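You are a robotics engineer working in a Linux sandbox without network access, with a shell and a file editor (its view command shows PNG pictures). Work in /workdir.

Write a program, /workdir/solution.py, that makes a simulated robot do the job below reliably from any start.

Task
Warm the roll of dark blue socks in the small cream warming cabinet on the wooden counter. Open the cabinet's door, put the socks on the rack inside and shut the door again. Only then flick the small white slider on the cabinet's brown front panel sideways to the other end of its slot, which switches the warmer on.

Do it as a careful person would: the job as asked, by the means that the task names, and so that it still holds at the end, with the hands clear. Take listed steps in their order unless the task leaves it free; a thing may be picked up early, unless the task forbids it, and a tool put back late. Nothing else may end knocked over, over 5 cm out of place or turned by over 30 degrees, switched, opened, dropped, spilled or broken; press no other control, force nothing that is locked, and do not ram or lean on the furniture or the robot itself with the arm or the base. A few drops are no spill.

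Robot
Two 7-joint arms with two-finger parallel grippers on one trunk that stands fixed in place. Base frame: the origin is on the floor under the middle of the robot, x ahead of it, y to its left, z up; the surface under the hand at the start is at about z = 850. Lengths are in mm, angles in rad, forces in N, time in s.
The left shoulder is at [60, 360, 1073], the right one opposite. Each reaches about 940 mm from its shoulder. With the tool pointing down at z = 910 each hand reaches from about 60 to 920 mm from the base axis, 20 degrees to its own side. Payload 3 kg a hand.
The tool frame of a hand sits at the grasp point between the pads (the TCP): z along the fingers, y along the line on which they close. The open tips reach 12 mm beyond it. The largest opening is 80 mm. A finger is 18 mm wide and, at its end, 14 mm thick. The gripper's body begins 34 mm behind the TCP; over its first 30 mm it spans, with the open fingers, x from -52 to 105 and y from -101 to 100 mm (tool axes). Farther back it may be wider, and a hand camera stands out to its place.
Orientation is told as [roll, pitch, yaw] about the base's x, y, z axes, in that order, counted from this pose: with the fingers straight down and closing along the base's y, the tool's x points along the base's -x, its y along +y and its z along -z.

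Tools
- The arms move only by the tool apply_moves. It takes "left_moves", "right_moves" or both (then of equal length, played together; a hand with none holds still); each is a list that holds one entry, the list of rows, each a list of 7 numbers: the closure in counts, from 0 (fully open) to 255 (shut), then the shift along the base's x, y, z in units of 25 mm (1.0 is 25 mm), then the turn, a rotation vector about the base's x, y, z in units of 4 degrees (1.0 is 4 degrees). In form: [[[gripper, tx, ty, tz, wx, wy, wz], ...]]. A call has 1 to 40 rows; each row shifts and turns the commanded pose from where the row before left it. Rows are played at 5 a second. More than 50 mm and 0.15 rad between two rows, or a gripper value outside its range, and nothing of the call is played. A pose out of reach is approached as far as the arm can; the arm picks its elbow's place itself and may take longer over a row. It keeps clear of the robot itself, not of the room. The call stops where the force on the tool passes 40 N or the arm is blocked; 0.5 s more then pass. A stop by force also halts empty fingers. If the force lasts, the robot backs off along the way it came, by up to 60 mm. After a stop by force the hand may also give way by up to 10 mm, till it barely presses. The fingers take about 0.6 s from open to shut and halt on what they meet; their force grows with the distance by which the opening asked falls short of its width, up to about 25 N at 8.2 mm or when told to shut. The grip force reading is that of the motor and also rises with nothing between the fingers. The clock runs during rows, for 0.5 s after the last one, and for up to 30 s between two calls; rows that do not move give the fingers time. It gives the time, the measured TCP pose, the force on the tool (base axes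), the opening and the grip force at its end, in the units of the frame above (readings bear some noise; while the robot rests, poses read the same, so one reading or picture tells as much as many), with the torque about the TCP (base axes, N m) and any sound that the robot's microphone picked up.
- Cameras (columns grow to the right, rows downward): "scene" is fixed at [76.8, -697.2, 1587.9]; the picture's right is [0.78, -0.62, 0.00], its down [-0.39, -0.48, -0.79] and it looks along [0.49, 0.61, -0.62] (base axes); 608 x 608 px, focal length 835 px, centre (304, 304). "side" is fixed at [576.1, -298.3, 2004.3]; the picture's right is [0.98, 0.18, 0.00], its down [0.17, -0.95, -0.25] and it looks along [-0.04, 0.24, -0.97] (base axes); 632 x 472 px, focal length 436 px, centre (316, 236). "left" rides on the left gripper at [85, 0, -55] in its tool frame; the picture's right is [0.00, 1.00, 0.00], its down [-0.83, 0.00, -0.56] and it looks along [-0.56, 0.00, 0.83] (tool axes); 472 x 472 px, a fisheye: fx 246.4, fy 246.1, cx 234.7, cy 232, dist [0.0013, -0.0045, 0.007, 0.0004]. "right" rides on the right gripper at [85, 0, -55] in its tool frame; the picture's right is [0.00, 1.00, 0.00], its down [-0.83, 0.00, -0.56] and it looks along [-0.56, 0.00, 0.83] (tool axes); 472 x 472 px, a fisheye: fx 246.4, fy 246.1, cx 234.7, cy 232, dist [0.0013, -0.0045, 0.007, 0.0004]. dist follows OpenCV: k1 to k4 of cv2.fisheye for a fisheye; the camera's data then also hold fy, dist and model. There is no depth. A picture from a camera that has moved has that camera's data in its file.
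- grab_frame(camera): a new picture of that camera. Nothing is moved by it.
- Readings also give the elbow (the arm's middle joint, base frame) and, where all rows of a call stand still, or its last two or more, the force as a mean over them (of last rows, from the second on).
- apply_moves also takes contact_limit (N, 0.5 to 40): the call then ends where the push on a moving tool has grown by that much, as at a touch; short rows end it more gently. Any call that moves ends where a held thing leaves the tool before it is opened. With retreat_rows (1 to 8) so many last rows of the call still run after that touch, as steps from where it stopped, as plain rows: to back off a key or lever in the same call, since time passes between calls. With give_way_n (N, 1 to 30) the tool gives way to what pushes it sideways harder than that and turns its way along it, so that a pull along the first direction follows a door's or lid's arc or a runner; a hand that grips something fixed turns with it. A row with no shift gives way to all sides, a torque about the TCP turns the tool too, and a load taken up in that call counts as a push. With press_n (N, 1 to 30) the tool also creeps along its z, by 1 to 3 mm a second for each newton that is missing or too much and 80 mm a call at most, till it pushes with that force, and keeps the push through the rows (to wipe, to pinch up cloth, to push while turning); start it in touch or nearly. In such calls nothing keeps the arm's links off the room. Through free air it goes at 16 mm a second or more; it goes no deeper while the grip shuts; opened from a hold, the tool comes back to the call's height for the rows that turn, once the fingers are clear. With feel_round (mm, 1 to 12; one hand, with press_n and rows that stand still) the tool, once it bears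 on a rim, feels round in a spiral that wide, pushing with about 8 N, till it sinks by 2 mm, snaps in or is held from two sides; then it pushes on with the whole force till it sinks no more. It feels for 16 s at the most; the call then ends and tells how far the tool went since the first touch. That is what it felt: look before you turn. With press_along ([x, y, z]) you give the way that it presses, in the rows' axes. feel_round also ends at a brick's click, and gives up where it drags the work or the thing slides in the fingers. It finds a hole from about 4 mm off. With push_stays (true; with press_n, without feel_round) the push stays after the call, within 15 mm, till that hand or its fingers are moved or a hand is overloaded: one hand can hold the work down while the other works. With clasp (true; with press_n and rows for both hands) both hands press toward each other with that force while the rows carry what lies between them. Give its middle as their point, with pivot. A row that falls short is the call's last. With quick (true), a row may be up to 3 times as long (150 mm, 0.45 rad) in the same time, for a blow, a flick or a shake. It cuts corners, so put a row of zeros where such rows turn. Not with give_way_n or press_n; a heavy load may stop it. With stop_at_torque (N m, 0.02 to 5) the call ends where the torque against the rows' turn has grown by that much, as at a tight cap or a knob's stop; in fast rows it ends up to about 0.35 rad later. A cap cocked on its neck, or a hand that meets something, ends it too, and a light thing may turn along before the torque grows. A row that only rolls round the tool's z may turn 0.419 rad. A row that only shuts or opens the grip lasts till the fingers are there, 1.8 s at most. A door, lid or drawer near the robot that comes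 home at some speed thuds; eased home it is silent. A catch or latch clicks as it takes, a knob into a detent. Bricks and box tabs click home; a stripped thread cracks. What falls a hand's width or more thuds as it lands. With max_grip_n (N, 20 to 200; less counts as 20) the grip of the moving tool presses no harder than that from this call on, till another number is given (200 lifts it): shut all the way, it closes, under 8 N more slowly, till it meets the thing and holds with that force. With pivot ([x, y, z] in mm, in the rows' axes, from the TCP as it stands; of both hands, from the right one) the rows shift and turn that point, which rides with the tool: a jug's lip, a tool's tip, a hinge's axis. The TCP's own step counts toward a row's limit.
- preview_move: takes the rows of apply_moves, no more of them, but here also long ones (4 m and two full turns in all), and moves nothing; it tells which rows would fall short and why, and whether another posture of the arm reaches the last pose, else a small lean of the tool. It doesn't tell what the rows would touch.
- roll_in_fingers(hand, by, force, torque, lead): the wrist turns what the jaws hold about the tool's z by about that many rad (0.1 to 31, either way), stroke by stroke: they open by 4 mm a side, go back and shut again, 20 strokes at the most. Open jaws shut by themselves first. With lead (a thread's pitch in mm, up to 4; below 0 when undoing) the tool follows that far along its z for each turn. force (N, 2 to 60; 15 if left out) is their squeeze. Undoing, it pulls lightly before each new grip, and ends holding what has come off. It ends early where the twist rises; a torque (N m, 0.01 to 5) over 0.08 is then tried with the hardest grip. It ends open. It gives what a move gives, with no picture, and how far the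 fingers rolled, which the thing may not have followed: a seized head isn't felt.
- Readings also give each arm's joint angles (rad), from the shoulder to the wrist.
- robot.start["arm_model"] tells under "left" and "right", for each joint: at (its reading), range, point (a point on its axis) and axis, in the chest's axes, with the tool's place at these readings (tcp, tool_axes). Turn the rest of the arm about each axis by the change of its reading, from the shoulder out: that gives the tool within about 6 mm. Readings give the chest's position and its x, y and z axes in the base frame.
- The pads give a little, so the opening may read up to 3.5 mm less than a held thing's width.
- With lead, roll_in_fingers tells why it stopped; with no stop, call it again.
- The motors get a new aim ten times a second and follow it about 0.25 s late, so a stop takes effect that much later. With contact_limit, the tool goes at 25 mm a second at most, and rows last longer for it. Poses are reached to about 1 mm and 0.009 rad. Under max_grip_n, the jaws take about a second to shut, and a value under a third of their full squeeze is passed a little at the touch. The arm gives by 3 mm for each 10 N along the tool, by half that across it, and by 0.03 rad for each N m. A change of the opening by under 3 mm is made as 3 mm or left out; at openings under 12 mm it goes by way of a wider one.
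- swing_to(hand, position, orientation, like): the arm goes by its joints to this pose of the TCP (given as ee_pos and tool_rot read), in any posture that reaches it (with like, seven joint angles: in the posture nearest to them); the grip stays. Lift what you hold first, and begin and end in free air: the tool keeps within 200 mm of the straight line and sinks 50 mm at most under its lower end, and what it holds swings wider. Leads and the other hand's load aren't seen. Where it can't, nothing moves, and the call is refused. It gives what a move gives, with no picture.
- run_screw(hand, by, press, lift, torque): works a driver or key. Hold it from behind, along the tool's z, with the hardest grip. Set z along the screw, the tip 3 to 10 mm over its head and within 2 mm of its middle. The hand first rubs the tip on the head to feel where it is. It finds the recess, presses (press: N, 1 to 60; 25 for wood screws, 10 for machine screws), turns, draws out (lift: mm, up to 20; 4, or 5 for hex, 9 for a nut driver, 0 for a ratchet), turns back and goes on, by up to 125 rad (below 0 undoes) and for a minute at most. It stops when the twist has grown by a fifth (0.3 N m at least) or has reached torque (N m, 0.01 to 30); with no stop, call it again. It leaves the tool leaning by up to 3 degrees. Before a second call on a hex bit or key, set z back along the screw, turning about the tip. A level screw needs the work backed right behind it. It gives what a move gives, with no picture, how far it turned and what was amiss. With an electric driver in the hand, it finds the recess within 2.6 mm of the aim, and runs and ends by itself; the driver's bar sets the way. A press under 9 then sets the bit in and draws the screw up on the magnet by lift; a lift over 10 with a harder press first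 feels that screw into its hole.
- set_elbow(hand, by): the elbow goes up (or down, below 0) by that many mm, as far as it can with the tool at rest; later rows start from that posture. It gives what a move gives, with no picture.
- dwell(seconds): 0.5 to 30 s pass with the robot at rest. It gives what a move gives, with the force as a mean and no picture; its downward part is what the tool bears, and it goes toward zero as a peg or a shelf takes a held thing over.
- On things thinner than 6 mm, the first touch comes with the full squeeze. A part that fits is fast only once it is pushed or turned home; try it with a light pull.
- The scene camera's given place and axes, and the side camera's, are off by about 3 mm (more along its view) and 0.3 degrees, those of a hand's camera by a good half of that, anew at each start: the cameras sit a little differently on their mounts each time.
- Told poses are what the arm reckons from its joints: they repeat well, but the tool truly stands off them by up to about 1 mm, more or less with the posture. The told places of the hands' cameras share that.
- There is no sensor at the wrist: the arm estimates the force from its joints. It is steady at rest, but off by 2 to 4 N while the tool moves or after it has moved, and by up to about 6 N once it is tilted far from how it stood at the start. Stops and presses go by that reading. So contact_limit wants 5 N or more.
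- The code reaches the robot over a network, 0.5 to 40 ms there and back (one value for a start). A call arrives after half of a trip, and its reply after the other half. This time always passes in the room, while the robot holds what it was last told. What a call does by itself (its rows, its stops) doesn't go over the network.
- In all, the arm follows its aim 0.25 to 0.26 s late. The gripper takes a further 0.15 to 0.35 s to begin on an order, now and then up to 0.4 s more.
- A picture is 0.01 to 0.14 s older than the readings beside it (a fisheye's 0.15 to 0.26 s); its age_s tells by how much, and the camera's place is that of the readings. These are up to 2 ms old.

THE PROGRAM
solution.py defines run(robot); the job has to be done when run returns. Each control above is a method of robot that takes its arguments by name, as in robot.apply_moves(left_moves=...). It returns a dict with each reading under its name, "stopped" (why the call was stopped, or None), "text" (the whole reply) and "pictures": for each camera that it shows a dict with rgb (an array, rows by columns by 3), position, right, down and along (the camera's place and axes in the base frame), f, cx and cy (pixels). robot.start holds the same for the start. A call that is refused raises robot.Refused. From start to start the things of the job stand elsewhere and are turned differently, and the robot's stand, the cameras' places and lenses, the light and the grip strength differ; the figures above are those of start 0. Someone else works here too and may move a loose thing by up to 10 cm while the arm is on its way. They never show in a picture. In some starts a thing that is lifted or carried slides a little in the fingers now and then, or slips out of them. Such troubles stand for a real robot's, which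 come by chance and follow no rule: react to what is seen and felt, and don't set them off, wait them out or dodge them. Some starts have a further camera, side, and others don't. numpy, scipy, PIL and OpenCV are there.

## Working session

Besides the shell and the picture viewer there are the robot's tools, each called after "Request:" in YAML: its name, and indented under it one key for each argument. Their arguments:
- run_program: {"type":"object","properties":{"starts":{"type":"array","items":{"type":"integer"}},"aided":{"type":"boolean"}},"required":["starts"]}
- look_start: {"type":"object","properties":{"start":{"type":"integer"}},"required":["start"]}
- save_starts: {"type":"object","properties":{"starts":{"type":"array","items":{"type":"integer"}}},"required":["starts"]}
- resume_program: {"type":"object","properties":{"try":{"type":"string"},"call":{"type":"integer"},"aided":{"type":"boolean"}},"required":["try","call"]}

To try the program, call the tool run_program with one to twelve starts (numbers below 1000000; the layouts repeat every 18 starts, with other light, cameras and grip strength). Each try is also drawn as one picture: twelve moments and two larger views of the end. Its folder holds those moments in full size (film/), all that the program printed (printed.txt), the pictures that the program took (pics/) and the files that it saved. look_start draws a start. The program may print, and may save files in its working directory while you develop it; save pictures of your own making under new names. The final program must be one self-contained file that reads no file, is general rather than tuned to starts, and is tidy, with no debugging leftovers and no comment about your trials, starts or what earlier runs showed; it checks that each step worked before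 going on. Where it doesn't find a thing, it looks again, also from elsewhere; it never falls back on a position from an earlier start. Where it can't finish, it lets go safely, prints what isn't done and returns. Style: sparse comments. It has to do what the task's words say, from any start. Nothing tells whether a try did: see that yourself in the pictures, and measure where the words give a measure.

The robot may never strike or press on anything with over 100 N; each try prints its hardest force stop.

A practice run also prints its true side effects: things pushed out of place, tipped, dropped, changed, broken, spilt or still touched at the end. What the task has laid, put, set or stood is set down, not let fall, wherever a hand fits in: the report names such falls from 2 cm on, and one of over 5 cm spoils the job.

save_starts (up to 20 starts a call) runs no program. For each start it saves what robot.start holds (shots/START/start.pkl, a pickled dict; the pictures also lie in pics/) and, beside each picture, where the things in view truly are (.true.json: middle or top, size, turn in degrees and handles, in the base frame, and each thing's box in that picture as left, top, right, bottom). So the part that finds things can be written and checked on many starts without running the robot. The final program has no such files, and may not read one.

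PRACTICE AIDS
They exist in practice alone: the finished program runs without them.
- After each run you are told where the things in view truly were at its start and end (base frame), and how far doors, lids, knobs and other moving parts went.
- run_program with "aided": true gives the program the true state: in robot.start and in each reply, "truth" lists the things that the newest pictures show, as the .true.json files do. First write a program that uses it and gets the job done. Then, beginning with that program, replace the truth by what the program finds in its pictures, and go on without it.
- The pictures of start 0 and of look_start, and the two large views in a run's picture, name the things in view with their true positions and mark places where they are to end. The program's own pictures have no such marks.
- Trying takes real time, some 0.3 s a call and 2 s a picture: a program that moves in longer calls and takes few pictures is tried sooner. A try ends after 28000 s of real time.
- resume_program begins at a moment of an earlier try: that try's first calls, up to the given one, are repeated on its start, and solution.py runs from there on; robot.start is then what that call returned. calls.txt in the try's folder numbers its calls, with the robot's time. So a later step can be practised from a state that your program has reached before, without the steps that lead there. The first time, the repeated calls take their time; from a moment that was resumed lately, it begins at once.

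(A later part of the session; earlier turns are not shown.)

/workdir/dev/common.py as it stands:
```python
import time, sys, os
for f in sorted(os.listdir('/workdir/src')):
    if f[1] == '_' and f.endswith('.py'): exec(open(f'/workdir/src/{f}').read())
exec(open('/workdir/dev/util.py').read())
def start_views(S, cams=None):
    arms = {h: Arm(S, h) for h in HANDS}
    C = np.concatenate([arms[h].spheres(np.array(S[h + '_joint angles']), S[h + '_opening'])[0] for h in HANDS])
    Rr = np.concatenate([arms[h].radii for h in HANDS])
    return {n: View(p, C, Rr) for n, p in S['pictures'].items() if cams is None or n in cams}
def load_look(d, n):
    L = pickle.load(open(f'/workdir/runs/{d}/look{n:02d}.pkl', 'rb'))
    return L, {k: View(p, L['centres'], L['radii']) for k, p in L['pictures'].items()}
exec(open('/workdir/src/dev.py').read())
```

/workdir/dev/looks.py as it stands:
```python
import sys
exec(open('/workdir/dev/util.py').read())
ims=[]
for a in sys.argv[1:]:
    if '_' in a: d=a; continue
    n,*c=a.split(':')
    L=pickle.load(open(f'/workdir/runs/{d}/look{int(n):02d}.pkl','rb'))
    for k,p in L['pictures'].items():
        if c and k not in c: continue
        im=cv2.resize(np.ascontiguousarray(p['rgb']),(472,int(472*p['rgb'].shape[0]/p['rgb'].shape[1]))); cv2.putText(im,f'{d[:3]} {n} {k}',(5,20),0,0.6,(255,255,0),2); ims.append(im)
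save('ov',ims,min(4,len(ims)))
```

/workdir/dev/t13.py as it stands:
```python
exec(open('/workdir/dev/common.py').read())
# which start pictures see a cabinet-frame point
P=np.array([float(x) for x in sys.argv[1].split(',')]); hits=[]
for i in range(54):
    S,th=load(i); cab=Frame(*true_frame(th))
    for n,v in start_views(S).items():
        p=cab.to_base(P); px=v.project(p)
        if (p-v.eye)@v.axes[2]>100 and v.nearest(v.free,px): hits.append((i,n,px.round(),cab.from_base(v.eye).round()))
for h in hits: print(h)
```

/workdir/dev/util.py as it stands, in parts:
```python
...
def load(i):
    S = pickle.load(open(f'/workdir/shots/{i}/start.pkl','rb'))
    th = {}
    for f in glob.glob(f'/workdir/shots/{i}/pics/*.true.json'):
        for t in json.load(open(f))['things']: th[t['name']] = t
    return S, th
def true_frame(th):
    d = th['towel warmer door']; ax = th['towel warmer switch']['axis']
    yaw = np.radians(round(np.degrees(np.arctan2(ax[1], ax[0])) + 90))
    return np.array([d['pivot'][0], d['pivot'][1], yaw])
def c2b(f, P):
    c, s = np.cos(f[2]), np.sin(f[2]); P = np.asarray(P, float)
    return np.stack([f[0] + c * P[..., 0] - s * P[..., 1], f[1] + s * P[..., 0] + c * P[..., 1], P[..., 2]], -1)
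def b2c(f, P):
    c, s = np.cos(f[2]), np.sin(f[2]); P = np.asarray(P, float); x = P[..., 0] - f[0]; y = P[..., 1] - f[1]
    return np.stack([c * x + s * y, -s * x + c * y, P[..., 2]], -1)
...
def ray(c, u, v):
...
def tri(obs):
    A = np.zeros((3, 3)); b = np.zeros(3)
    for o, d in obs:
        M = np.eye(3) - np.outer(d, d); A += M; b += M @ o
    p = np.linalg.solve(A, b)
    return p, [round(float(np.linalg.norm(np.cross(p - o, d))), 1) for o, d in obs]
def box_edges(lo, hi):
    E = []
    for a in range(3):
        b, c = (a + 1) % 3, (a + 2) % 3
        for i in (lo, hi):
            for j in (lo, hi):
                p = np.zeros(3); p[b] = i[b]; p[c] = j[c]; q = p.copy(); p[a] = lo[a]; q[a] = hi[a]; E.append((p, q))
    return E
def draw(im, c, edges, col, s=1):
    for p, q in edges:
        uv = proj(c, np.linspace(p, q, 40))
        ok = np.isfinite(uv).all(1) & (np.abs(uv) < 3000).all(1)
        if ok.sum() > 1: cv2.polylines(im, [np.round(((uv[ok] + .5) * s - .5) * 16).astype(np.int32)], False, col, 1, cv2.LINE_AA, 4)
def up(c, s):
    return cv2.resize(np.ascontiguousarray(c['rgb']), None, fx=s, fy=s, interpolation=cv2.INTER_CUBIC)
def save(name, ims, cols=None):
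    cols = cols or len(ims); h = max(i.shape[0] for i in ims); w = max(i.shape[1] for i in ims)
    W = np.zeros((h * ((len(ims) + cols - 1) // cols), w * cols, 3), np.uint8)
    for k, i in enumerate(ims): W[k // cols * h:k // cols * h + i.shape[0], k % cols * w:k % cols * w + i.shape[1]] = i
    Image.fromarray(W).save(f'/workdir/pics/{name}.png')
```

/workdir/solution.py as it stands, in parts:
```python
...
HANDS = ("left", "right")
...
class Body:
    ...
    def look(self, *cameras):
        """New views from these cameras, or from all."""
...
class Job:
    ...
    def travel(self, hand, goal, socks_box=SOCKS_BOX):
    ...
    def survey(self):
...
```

View /workdir/pics/ov.png

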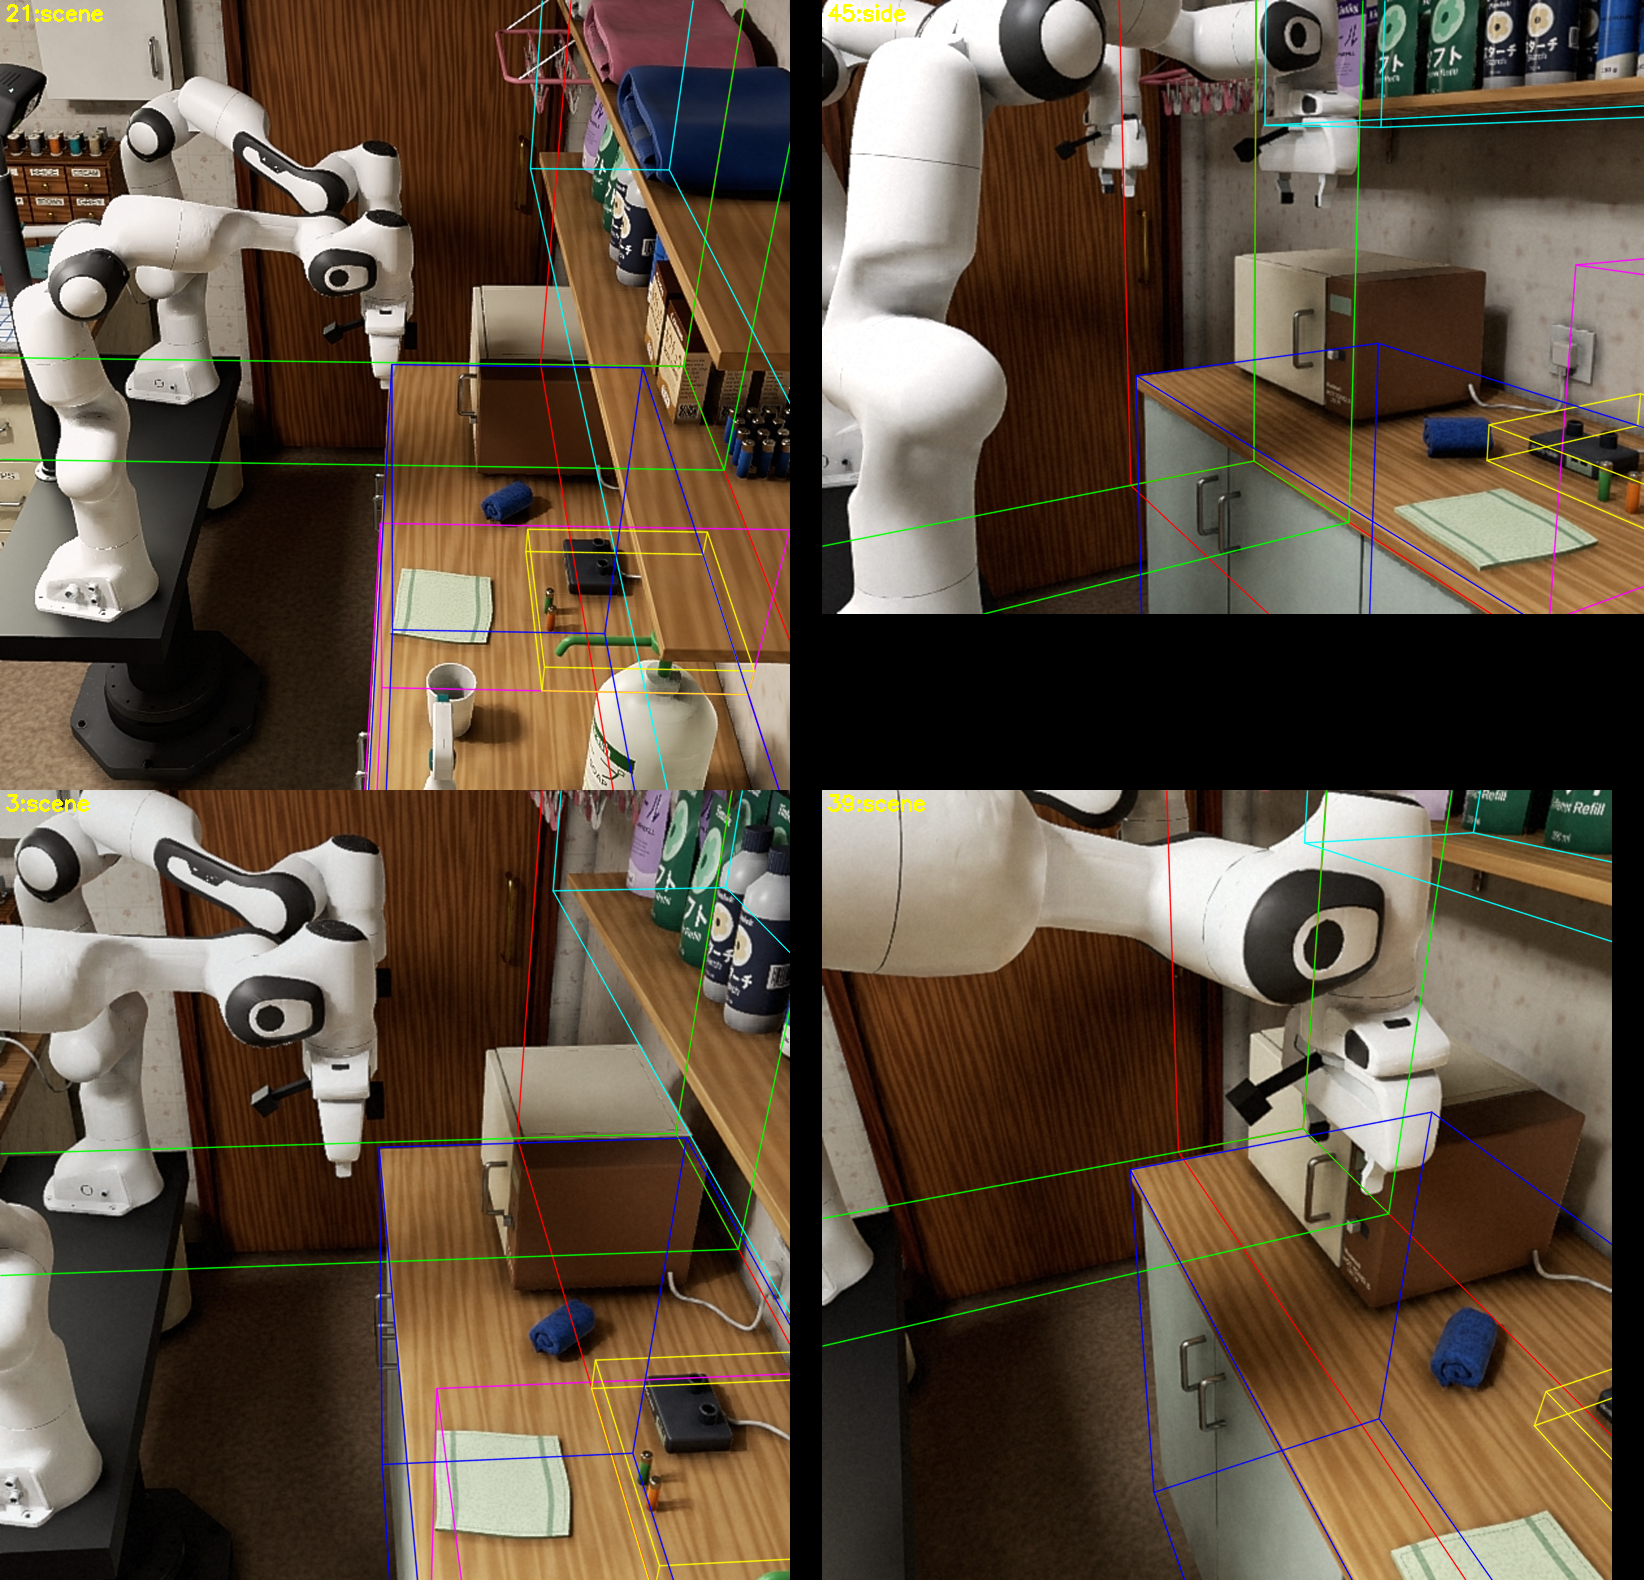

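```bash
cd /workdir && python3 - <<'EOF'
exec(open('/workdir/dev/util.py').read())
def obs(i, k, u, v):
    S, th = load(i); f = true_frame(th); c = S['pictures'][k]
    o = b2c(f, c['position']); d = b2c(f, c['position'] + 100 * ray(c, u, v)) - o
    return o, d / np.linalg.norm(d)
print(tri([obs(21, 'scene', 382, 25), obs(45, 'side', 245, 62)]))
print(tri([obs(21, 'scene', 389, 61), obs(45, 'side', 245, 62)]))
for (u, v) in ((382, 25), (389, 61), (415, 85)):
    o, d = obs(21, 'scene', u, v)
    print([(o + d * (z - o[2]) / d[2]).round() for z in (1360, 1400, 1440)])
ims = []
for i, k, box in ((21, 'scene', (360, 0, 480, 110)), (45, 'side', (230, 20, 370, 110)), (45, 'scene', (360, 0, 480, 60)), (9, 'side', (150, 0, 290, 60))):
    S, th = load(i); c = S['pictures'][k]; f = true_frame(th); im = up(c, 5)
    draw(im, c, [(c2b(f, p), c2b(f, q)) for p, q in box_edges(np.array((50, 190, 1340.)), np.array((350, 600, 1600.)))], (0, 255, 0), 5)
    ims.append(im[box[1] * 5:box[3] * 5, box[0] * 5:box[2] * 5])
save('ov', ims, 2)
EOF
```

```text
(array([  69.962,  645.229, 1454.621]), [9.0, 9.0])
(array([  53.231,  509.164, 1413.054]), [38.6, 38.6])
[array([  91., 1051., 1360.]), array([  80.,  891., 1400.]), array([  69.,  731., 1440.])]
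[array([  89.,  597., 1360.]), array([  78.,  460., 1400.]), array([  68.,  323., 1440.])]
[array([ 151.,  353., 1360.]), array([ 138.,  229., 1400.]), array([ 124.,  104., 1440.])]
```

View /workdir/pics/ov.png

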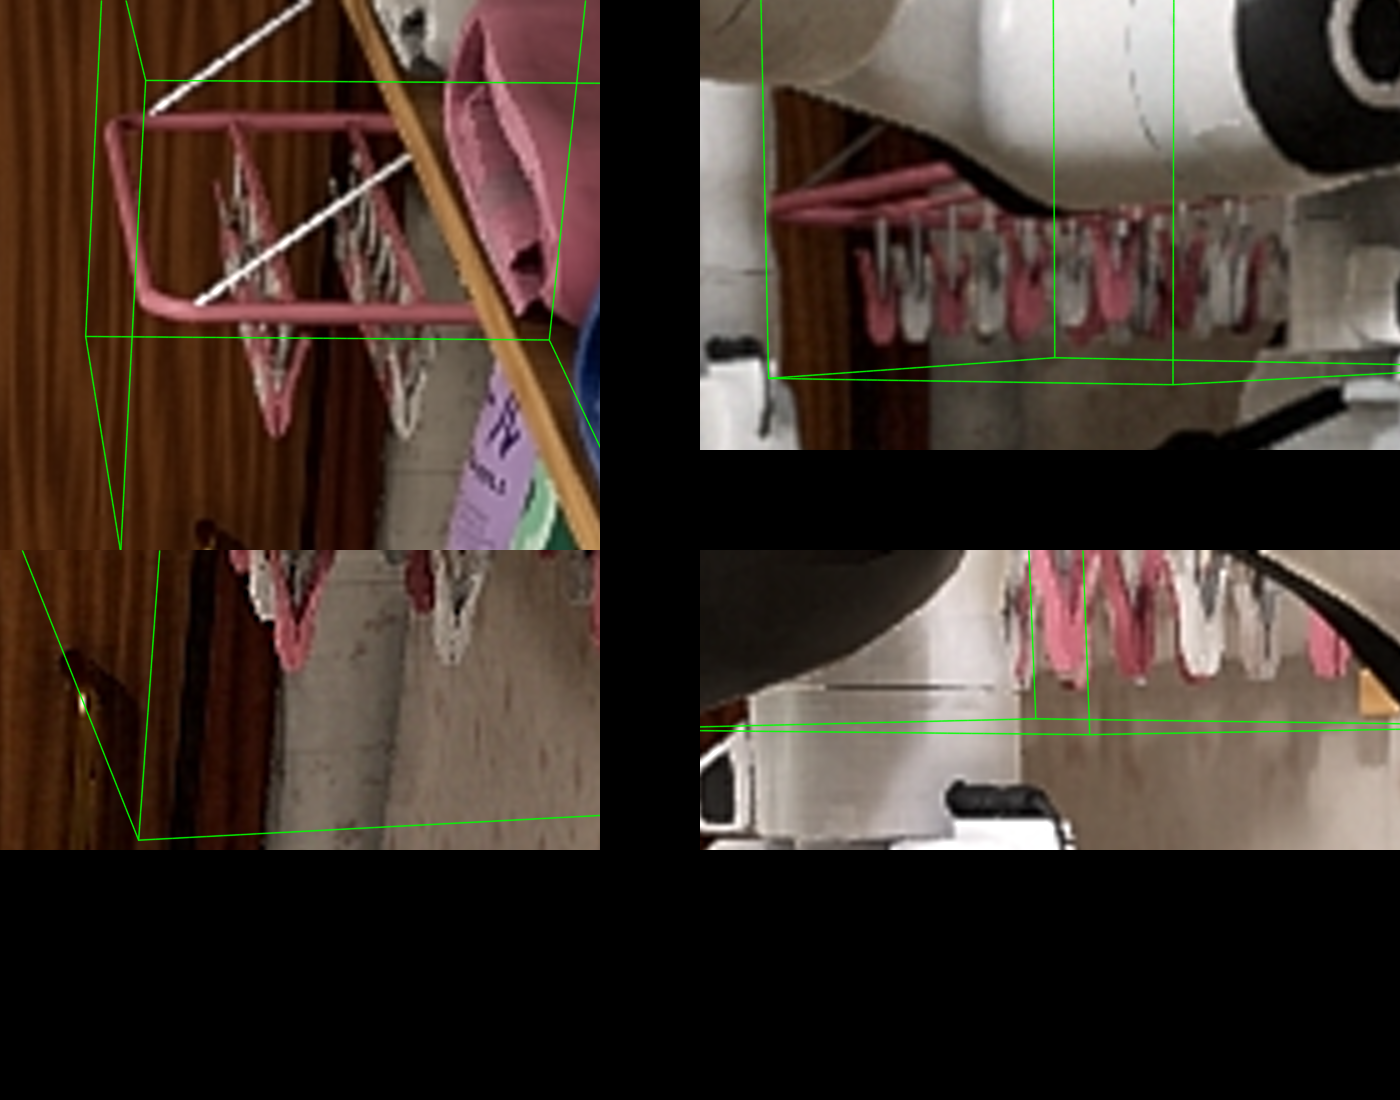

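```bash
cd /workdir && python3 - <<'EOF'
exec(open('/workdir/dev/util.py').read())
for i in range(18):
    S, th = load(i); f = true_frame(th)
    print(i, 'robot at', b2c(f, [0, 0, 0])[:2].round(), 'yaw', round(-np.degrees(f[2])), 'socks', b2c(f, th['rolled socks']['centre']).round()[:2], round(th['rolled socks']['yaw'] - np.degrees(f[2])))
EOF
for p in -1200,600,1000 -1300,0,900 -1300,-800,900 -700,-1500,900; do echo $p; OMP_NUM_THREADS=1 python3 dev/t13.py $p | cut -c1-90 | head -12; done
```

```text
0 robot at [-732. -238.] yaw 0 socks [ -89. -596.] 108
1 robot at [-732. -639.] yaw 45 socks [  69. -520.] 35
2 robot at [-882. -488.] yaw 45 socks [-119. -552.] -15
3 robot at [-732. -238.] yaw 0 socks [  57. -499.] -140
4 robot at [-432.  361.] yaw -45 socks [-105. -516.] -216
5 robot at [-732. -338.] yaw 0 socks [ -37. -534.] -21
6 robot at [-732. -338.] yaw 0 socks [-122. -593.] 105
7 robot at [-732. -388.] yaw 0 socks [  10. -567.] 110
8 robot at [-682. -588.] yaw 0 socks [ -55. -534.] 34
9 robot at [-732. -238.] yaw 0 socks [  60. -550.] -26
10 robot at [-732. -288.] yaw 0 socks [ -83. -521.] -24
11 robot at [-832. -438.] yaw 0 socks [-125. -534.] -65
12 robot at [-732. -338.] yaw 0 socks [-132. -528.] -91
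13 robot at [-832. -438.] yaw -45 socks [ -49. -585.] -99
14 robot at [-682. -588.] yaw 0 socks [-106. -510.] 34
15 robot at [-732. -238.] yaw 0 socks [-114. -573.] 150
16 robot at [-732. -238.] yaw 0 socks [ -22. -554.] 10
17 robot at [-732. -639.] yaw 45 socks [-142. -513.] -17
-1200,600,1000
(21, 'scene', array([ 14., 161.]), array([ -119., -2106.,  2150.]))
-1300,0,900
(16, 'side', array([593.,  13.]), array([  -6., -252., 1965.]))
-1300,-800,900
-700,-1500,900
(13, 'right', array([  2., 301.]), array([-523., -691., 1186.]))
(18, 'scene', array([402.,  97.]), array([-183.,  489., 1638.]))
(49, 'right', array([  5., 266.]), array([-475., -750., 1261.]))
```

```bash
cd /workdir && cat build.py && python3 build.py && cat >> solution.py <<'EOF'


def run(robot):
    job = Job(robot); job.survey(); b = job.body
    for hand in HANDS:
        for q in ((0, -0.5, 0, 2.0, 0, 1.4, 0), (0, -0.5, 0, 2.0, 1.5, 1.4, 0), (0, -0.5, 0, 2.0, 1.5, 0.5, 0), (0, -0.5, 0, 2.0, 1.5, 2.3, 0),
                  (0, -0.5, 0, 2.0, 0, 1.4, 0), (0, -0.5, 0, 2.0, -1.5, 1.4, 0), (0, -0.5, 0, 2.0, -1.5, 0.5, 0), (0, -0.5, 0, 2.0, -1.5, 2.3, 0), (0, -0.5, 0, 2.0, 0, 1.4, 0)):
            if job.travel(hand, np.array(q, float)) and q[4]:
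                b.look(hand)
EOF
```

```text
import sys, glob
final = len(sys.argv) > 1 and sys.argv[1] == 'final'
text = ''.join(open(f).read() for f in sorted(glob.glob('/workdir/src/[a-z]_*.py')))
if final:
    text = ''.join(l for l in text.splitlines(True) if not l.rstrip().endswith('# DEV')).replace(' as refusal', '')
else:
    text += open('/workdir/src/dev.py').read()
    if len(sys.argv) > 1: text += open(sys.argv[1]).read()
compile(text, 'solution.py', 'exec')
open('/workdir/solution.py', 'w').write(text)
print(len(text.splitlines()), 'lines')
1220 lines
```

Request:
run_program:
  starts: [2]
  aided: true

```text
start 2: the program ran to its end; ended at 86 s after 74 calls; force stops 0; side effects: none; picture: runs/009_start2/film.png
truly, at the start (base frame, mm): towel warmer door middle [865.0, -393.0, 971.0], turned to 0.0 degrees (shut 0.0, open 105.0); rolled socks middle [495.0, -585.0, 880.0], turned -60.0 degrees; towel warmer switch middle [722.0, -514.0, 960.0], slid to 0.0 (shut 0.0, open 14.0); green hot towel middle [389.0, -760.0, 853.0], its own corners [[401.0, -647.0, 853.0], [279.0, -746.0, 853.0], [376.0, -869.0, 853.0], [498.0, -770.0, 853.0]], 100% lying open
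truly, at the end (base frame, mm): towel warmer door middle [865.0, -393.0, 971.0], turned to 0.0 degrees (shut 0.0, open 105.0); rolled socks middle [495.0, -585.0, 880.0], turned -60.0 degrees; towel warmer switch middle [722.0, -514.0, 960.0], slid to 0.0 (shut 0.0, open 14.0)
truly, parts that move: towel warmer door turns from 0 (shut) to 105 (open) degrees: 0 at the start, 0 to 0 on the way, 0 at the end; towel warmer switch slides from 0 (shut) to 14 (open) mm: 0 at the start, 0 to 0 on the way, 0 at the end
.0  door 0.0 sw 0.0 socks [495.0, -585.0, 880.0] -60.0 0 
  r swing 0.03 t 59.3 [480.8, -171.4, 1495.2] F [-1.7, -0.3, -0.8] op 80.1 0.1  door 0.0 sw 0.0 socks [495.0, -585.0, 880.0] -60.0 0 
  r swing 0.02 t 60.6 [386.9, -137.0, 1485.2] F [-0.1, -2.0, -1.5] op 80.1 0.0  door 0.0 sw 0.0 socks [495.0, -585.0, 880.0] -60.0 0 
  r swing 0.02 t 61.9 [287.7, -147.9, 1479.0] F [-3.5, -0.8, -1.2] op 80.1 0.0  door 0.0 sw 0.0 socks [495.0, -585.0, 880.0] -60.0 0 
LOOK 9 ('right',) 62.9
ROUTE right 42 2
  r swing 0.01 t 64.4 [361.1, -170.9, 1377.6] F [-0.9, -0.5, -1.0] op 80.1 0.0  door 0.0 sw 0.0 socks [495.0, -585.0, 880.0] -60.0 0 
  r swing 0.00 t 65.8 [433.0, -256.1, 1314.5] F [-0.7, -0.7, -0.9] op 80.1 0.1  door 0.0 sw 0.0 socks [495.0, -585.0, 880.0] -60.0 0 
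  r swing 0.01 t 67.2 [493.9, -360.4, 1319.6] F [-0.1, -0.4, -0.2] op 80.1 0.2  door 0.0 sw 0.0 socks [495.0, -585.0, 880.0] -60.0 0 
ROUTE right 42 2
  r swing 0.02 t 68.5 [492.5, -450.7, 1342.8] F [-1.1, 2.1, -1.0] op 80.1 0.1  door 0.0 sw 0.0 socks [495.0, -585.0, 880.0] -60.0 0 
  r swing 0.04 t 69.9 [487.7, -519.3, 1406.2] F [0.4, 4.1, -1.9] op 80.1 0.0  door 0.0 sw 0.0 socks [495.0, -585.0, 880.0] -60.0 0 
  r swing 0.03 t 71.3 [480.9, -548.3, 1494.8] F [-0.8, 4.0, -1.8] op 80.1 0.1  door 0.0 sw 0.0 socks [495.0, -585.0, 880.0] -60.0 0 
LOOK 10 ('right',) 72.3
ROUTE right 42 2
  r swing 0.02 t 73.7 [551.1, -476.0, 1505.0] F [-1.0, 4.4, -1.2] op 80.1 0.1  door 0.0 sw 0.0 socks [495.0, -585.0, 880.0] -60.0 0 
  r swing 0.01 t 75.0 [581.9, -381.2, 1513.7] F [-0.3, 2.6, 0.3] op 80.1 0.0  door 0.0 sw 0.0 socks [495.0, -585.0, 880.0] -60.0 0 
LOOK 11 ('right',) 76.0
ROUTE right 42 2
  r swing 0.02 t 77.7 [530.2, -504.5, 1501.3] F [-0.1, 4.1, 0.2] op 80.1 0.0  door 0.0 sw 0.0 socks [495.0, -585.0, 880.0] -60.0 0 
  r swing 0.03 t 79.2 [420.1, -575.3, 1488.5] F [-1.3, 3.8, -0.3] op 80.1 0.1  door 0.0 sw 0.0 socks [495.0, -585.0, 880.0] -60.0 0 
  r swing 0.04 t 80.7 [287.9, -572.4, 1479.4] F [-1.2, 4.5, -1.1] op 80.1 0.0  door 0.0 sw 0.0 socks [495.0, -585.0, 880.0] -60.0 0 
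LOOK 12 ('right',) 81.7
ROUTE right 42 2
  r swing 0.01 t 83.2 [361.3, -549.8, 1377.9] F [-2.6, 3.0, 0.1] op 80.1 0.1  door 0.0 sw 0.0 socks [495.0, -585.0, 880.0] -60.0 0 
  r swing 0.01 t 84.7 [433.1, -463.9, 1314.5] F [0.0, 1.0, -1.1] op 80.1 0.0  door 0.0 sw 0.0 socks [495.0, -585.0, 880.0] -60.0 0 
  r swing 0.01 t 86.2 [493.0, -360.2, 1319.4] F [-0.8, 0.9, -0.3] op 80.1 0.0  door 0.0 sw 0.0 socks [495.0, -585.0, 880.0] -60.0 0
```

```bash
cd /workdir && python3 dev/looks.py 009_start2 1 2 3 4 5 6 7 8 9 10 11 12
```

```text
(no output)
```

View /workdir/pics/ov.png

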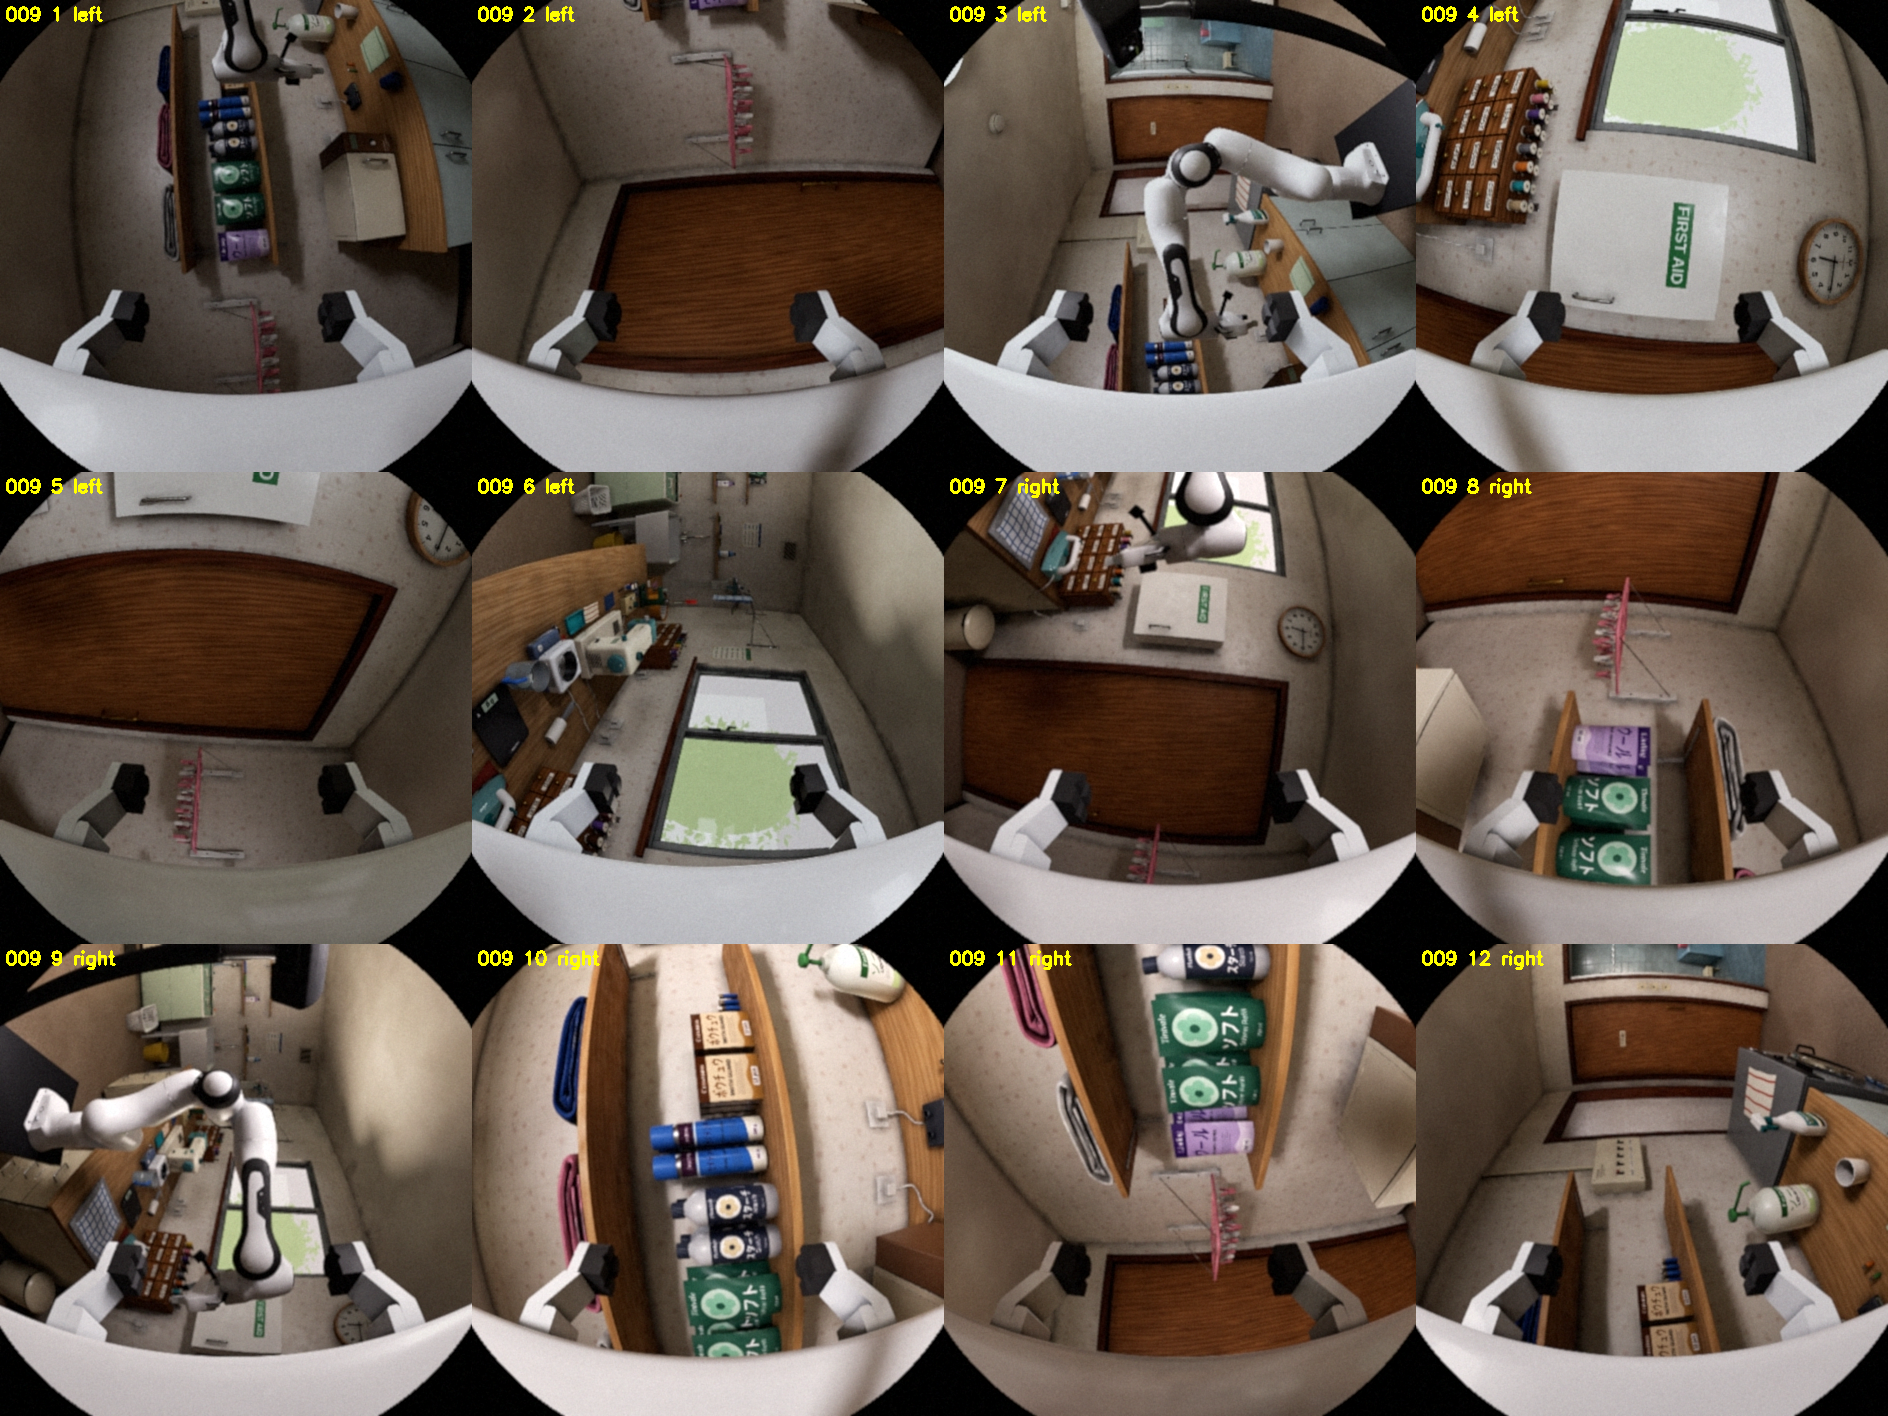

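```bash
cd /workdir && cat > /tmp/tri.py <<'EOF'
exec(open('/workdir/dev/util.py').read())
S, th = load(2); f = true_frame(th)
def obs(n, u, v, base=False):
    L = pickle.load(open(f'/workdir/runs/009_start2/look{n:02d}.pkl', 'rb')); c = list(L['pictures'].values())[0]
    u %= 472; v %= 472
    if base: return np.array(c['position']), ray(c, u, v)
    o = b2c(f, c['position']); d = b2c(f, c['position'] + 100 * ray(c, u, v)) - o
    return o, d / np.linalg.norm(d)
for name, pts in (('aid', ((4, 1563, 171), (7, 1145, 572))), ('aid', ((4, 1729, 185), (7, 1228, 578))), ('aid', ((4, 1720, 319), (7, 1224, 647))),
                  ('upper shelf end', ((1, 187, 273), (8, 1705, 699), (11, 1128, 1197))), ('lower shelf end', ((1, 277, 264), (8, 1569, 691), (11, 1257, 1187))),
                  ('hanger far', ((2, 733, 167), (8, 1626, 577), (11, 1214, 1281))), ('hanger near', ((1, 257, 301), (8, 1621, 634), (11, 1218, 1229))),
                  ('door top', ((5, 396, 587), (7, 1287, 682))), ('handle', ((2, 815, 184), (8, 1546, 581)))):
    p, e = tri([obs(*a) for a in pts]); print(name, p.round(), e)
o, d = obs(7, 1053, 590); print('table', [(o + d * (z - o[2]) / d[2]).round() for z in (700, 800, 850)])
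o, d = obs(9, 62, 1265); print('table', [(o + d * (z - o[2]) / d[2]).round() for z in (700, 800, 850)])
o, d = obs(7, 962, 520); print('table', [(o + d * (z - o[2]) / d[2]).round() for z in (700, 800, 850)])
for a in ((3, 1120, 66), (3, 1140, 45), (3, 1080, 20), (3, 1150, 15), (3, 1300, 28), (3, 1395, 82), (9, 270, 1008), (9, 320, 985), (9, 245, 960), (9, 100, 962), (9, 10, 1010)):
    o, d = obs(*a, base=True); print('mast', a, (o - d * o[1] / d[1]).round())
EOF
python3 /tmp/tri.py
```

```text
aid [-1108.   724.  1255.] [2.3, 2.3]
aid [-1113.   720.  1668.] [0.2, 0.2]
aid [-764.  764. 1684.] [11.4, 11.4]
upper shelf end [ 122.   53. 1682.] [5.4, 3.7, 1.8]
lower shelf end [ 129.   57. 1348.] [1.4, 5.4, 6.8]
hanger far [  56.  639. 1451.] [3.5, 10.0, 6.6]
hanger near [  57.  171. 1453.] [15.9, 25.2, 20.4]
door top [-649.  867. 2055.] [4.4, 4.4]
handle [ 160.  836. 1023.] [12.6, 12.6]
table [array([-1058.,   819.,   700.]), array([-983.,  670.,  800.]), array([-945.,  595.,  850.])]
table [array([-874.,  331.,  700.]), array([-830.,  228.,  800.]), array([-808.,  177.,  850.])]
table [array([-1013.,    68.,   700.]), array([-943.,   14.,  800.]), array([-908.,  -14.,  850.])]
mast (3, 1120, 66) [   1.    0. 1526.]
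mast (3, 1140, 45) [ -43.    0. 1500.]
mast (3, 1080, 20) [-138.    0. 1604.]
mast (3, 1150, 15) [-129.    0. 1485.]
mast (3, 1300, 28) [-146.    0. 1206.]
mast (3, 1395, 82) [-77.   0. 961.]
mast (9, 270, 1008) [   1.    0. 1496.]
mast (9, 320, 985) [ -66.    0. 1573.]
mast (9, 245, 960) [-125.    0. 1458.]
mast (9, 100, 962) [-211.    0. 1148.]
mast (9, 10, 1010) [-170.    0.  855.]
```

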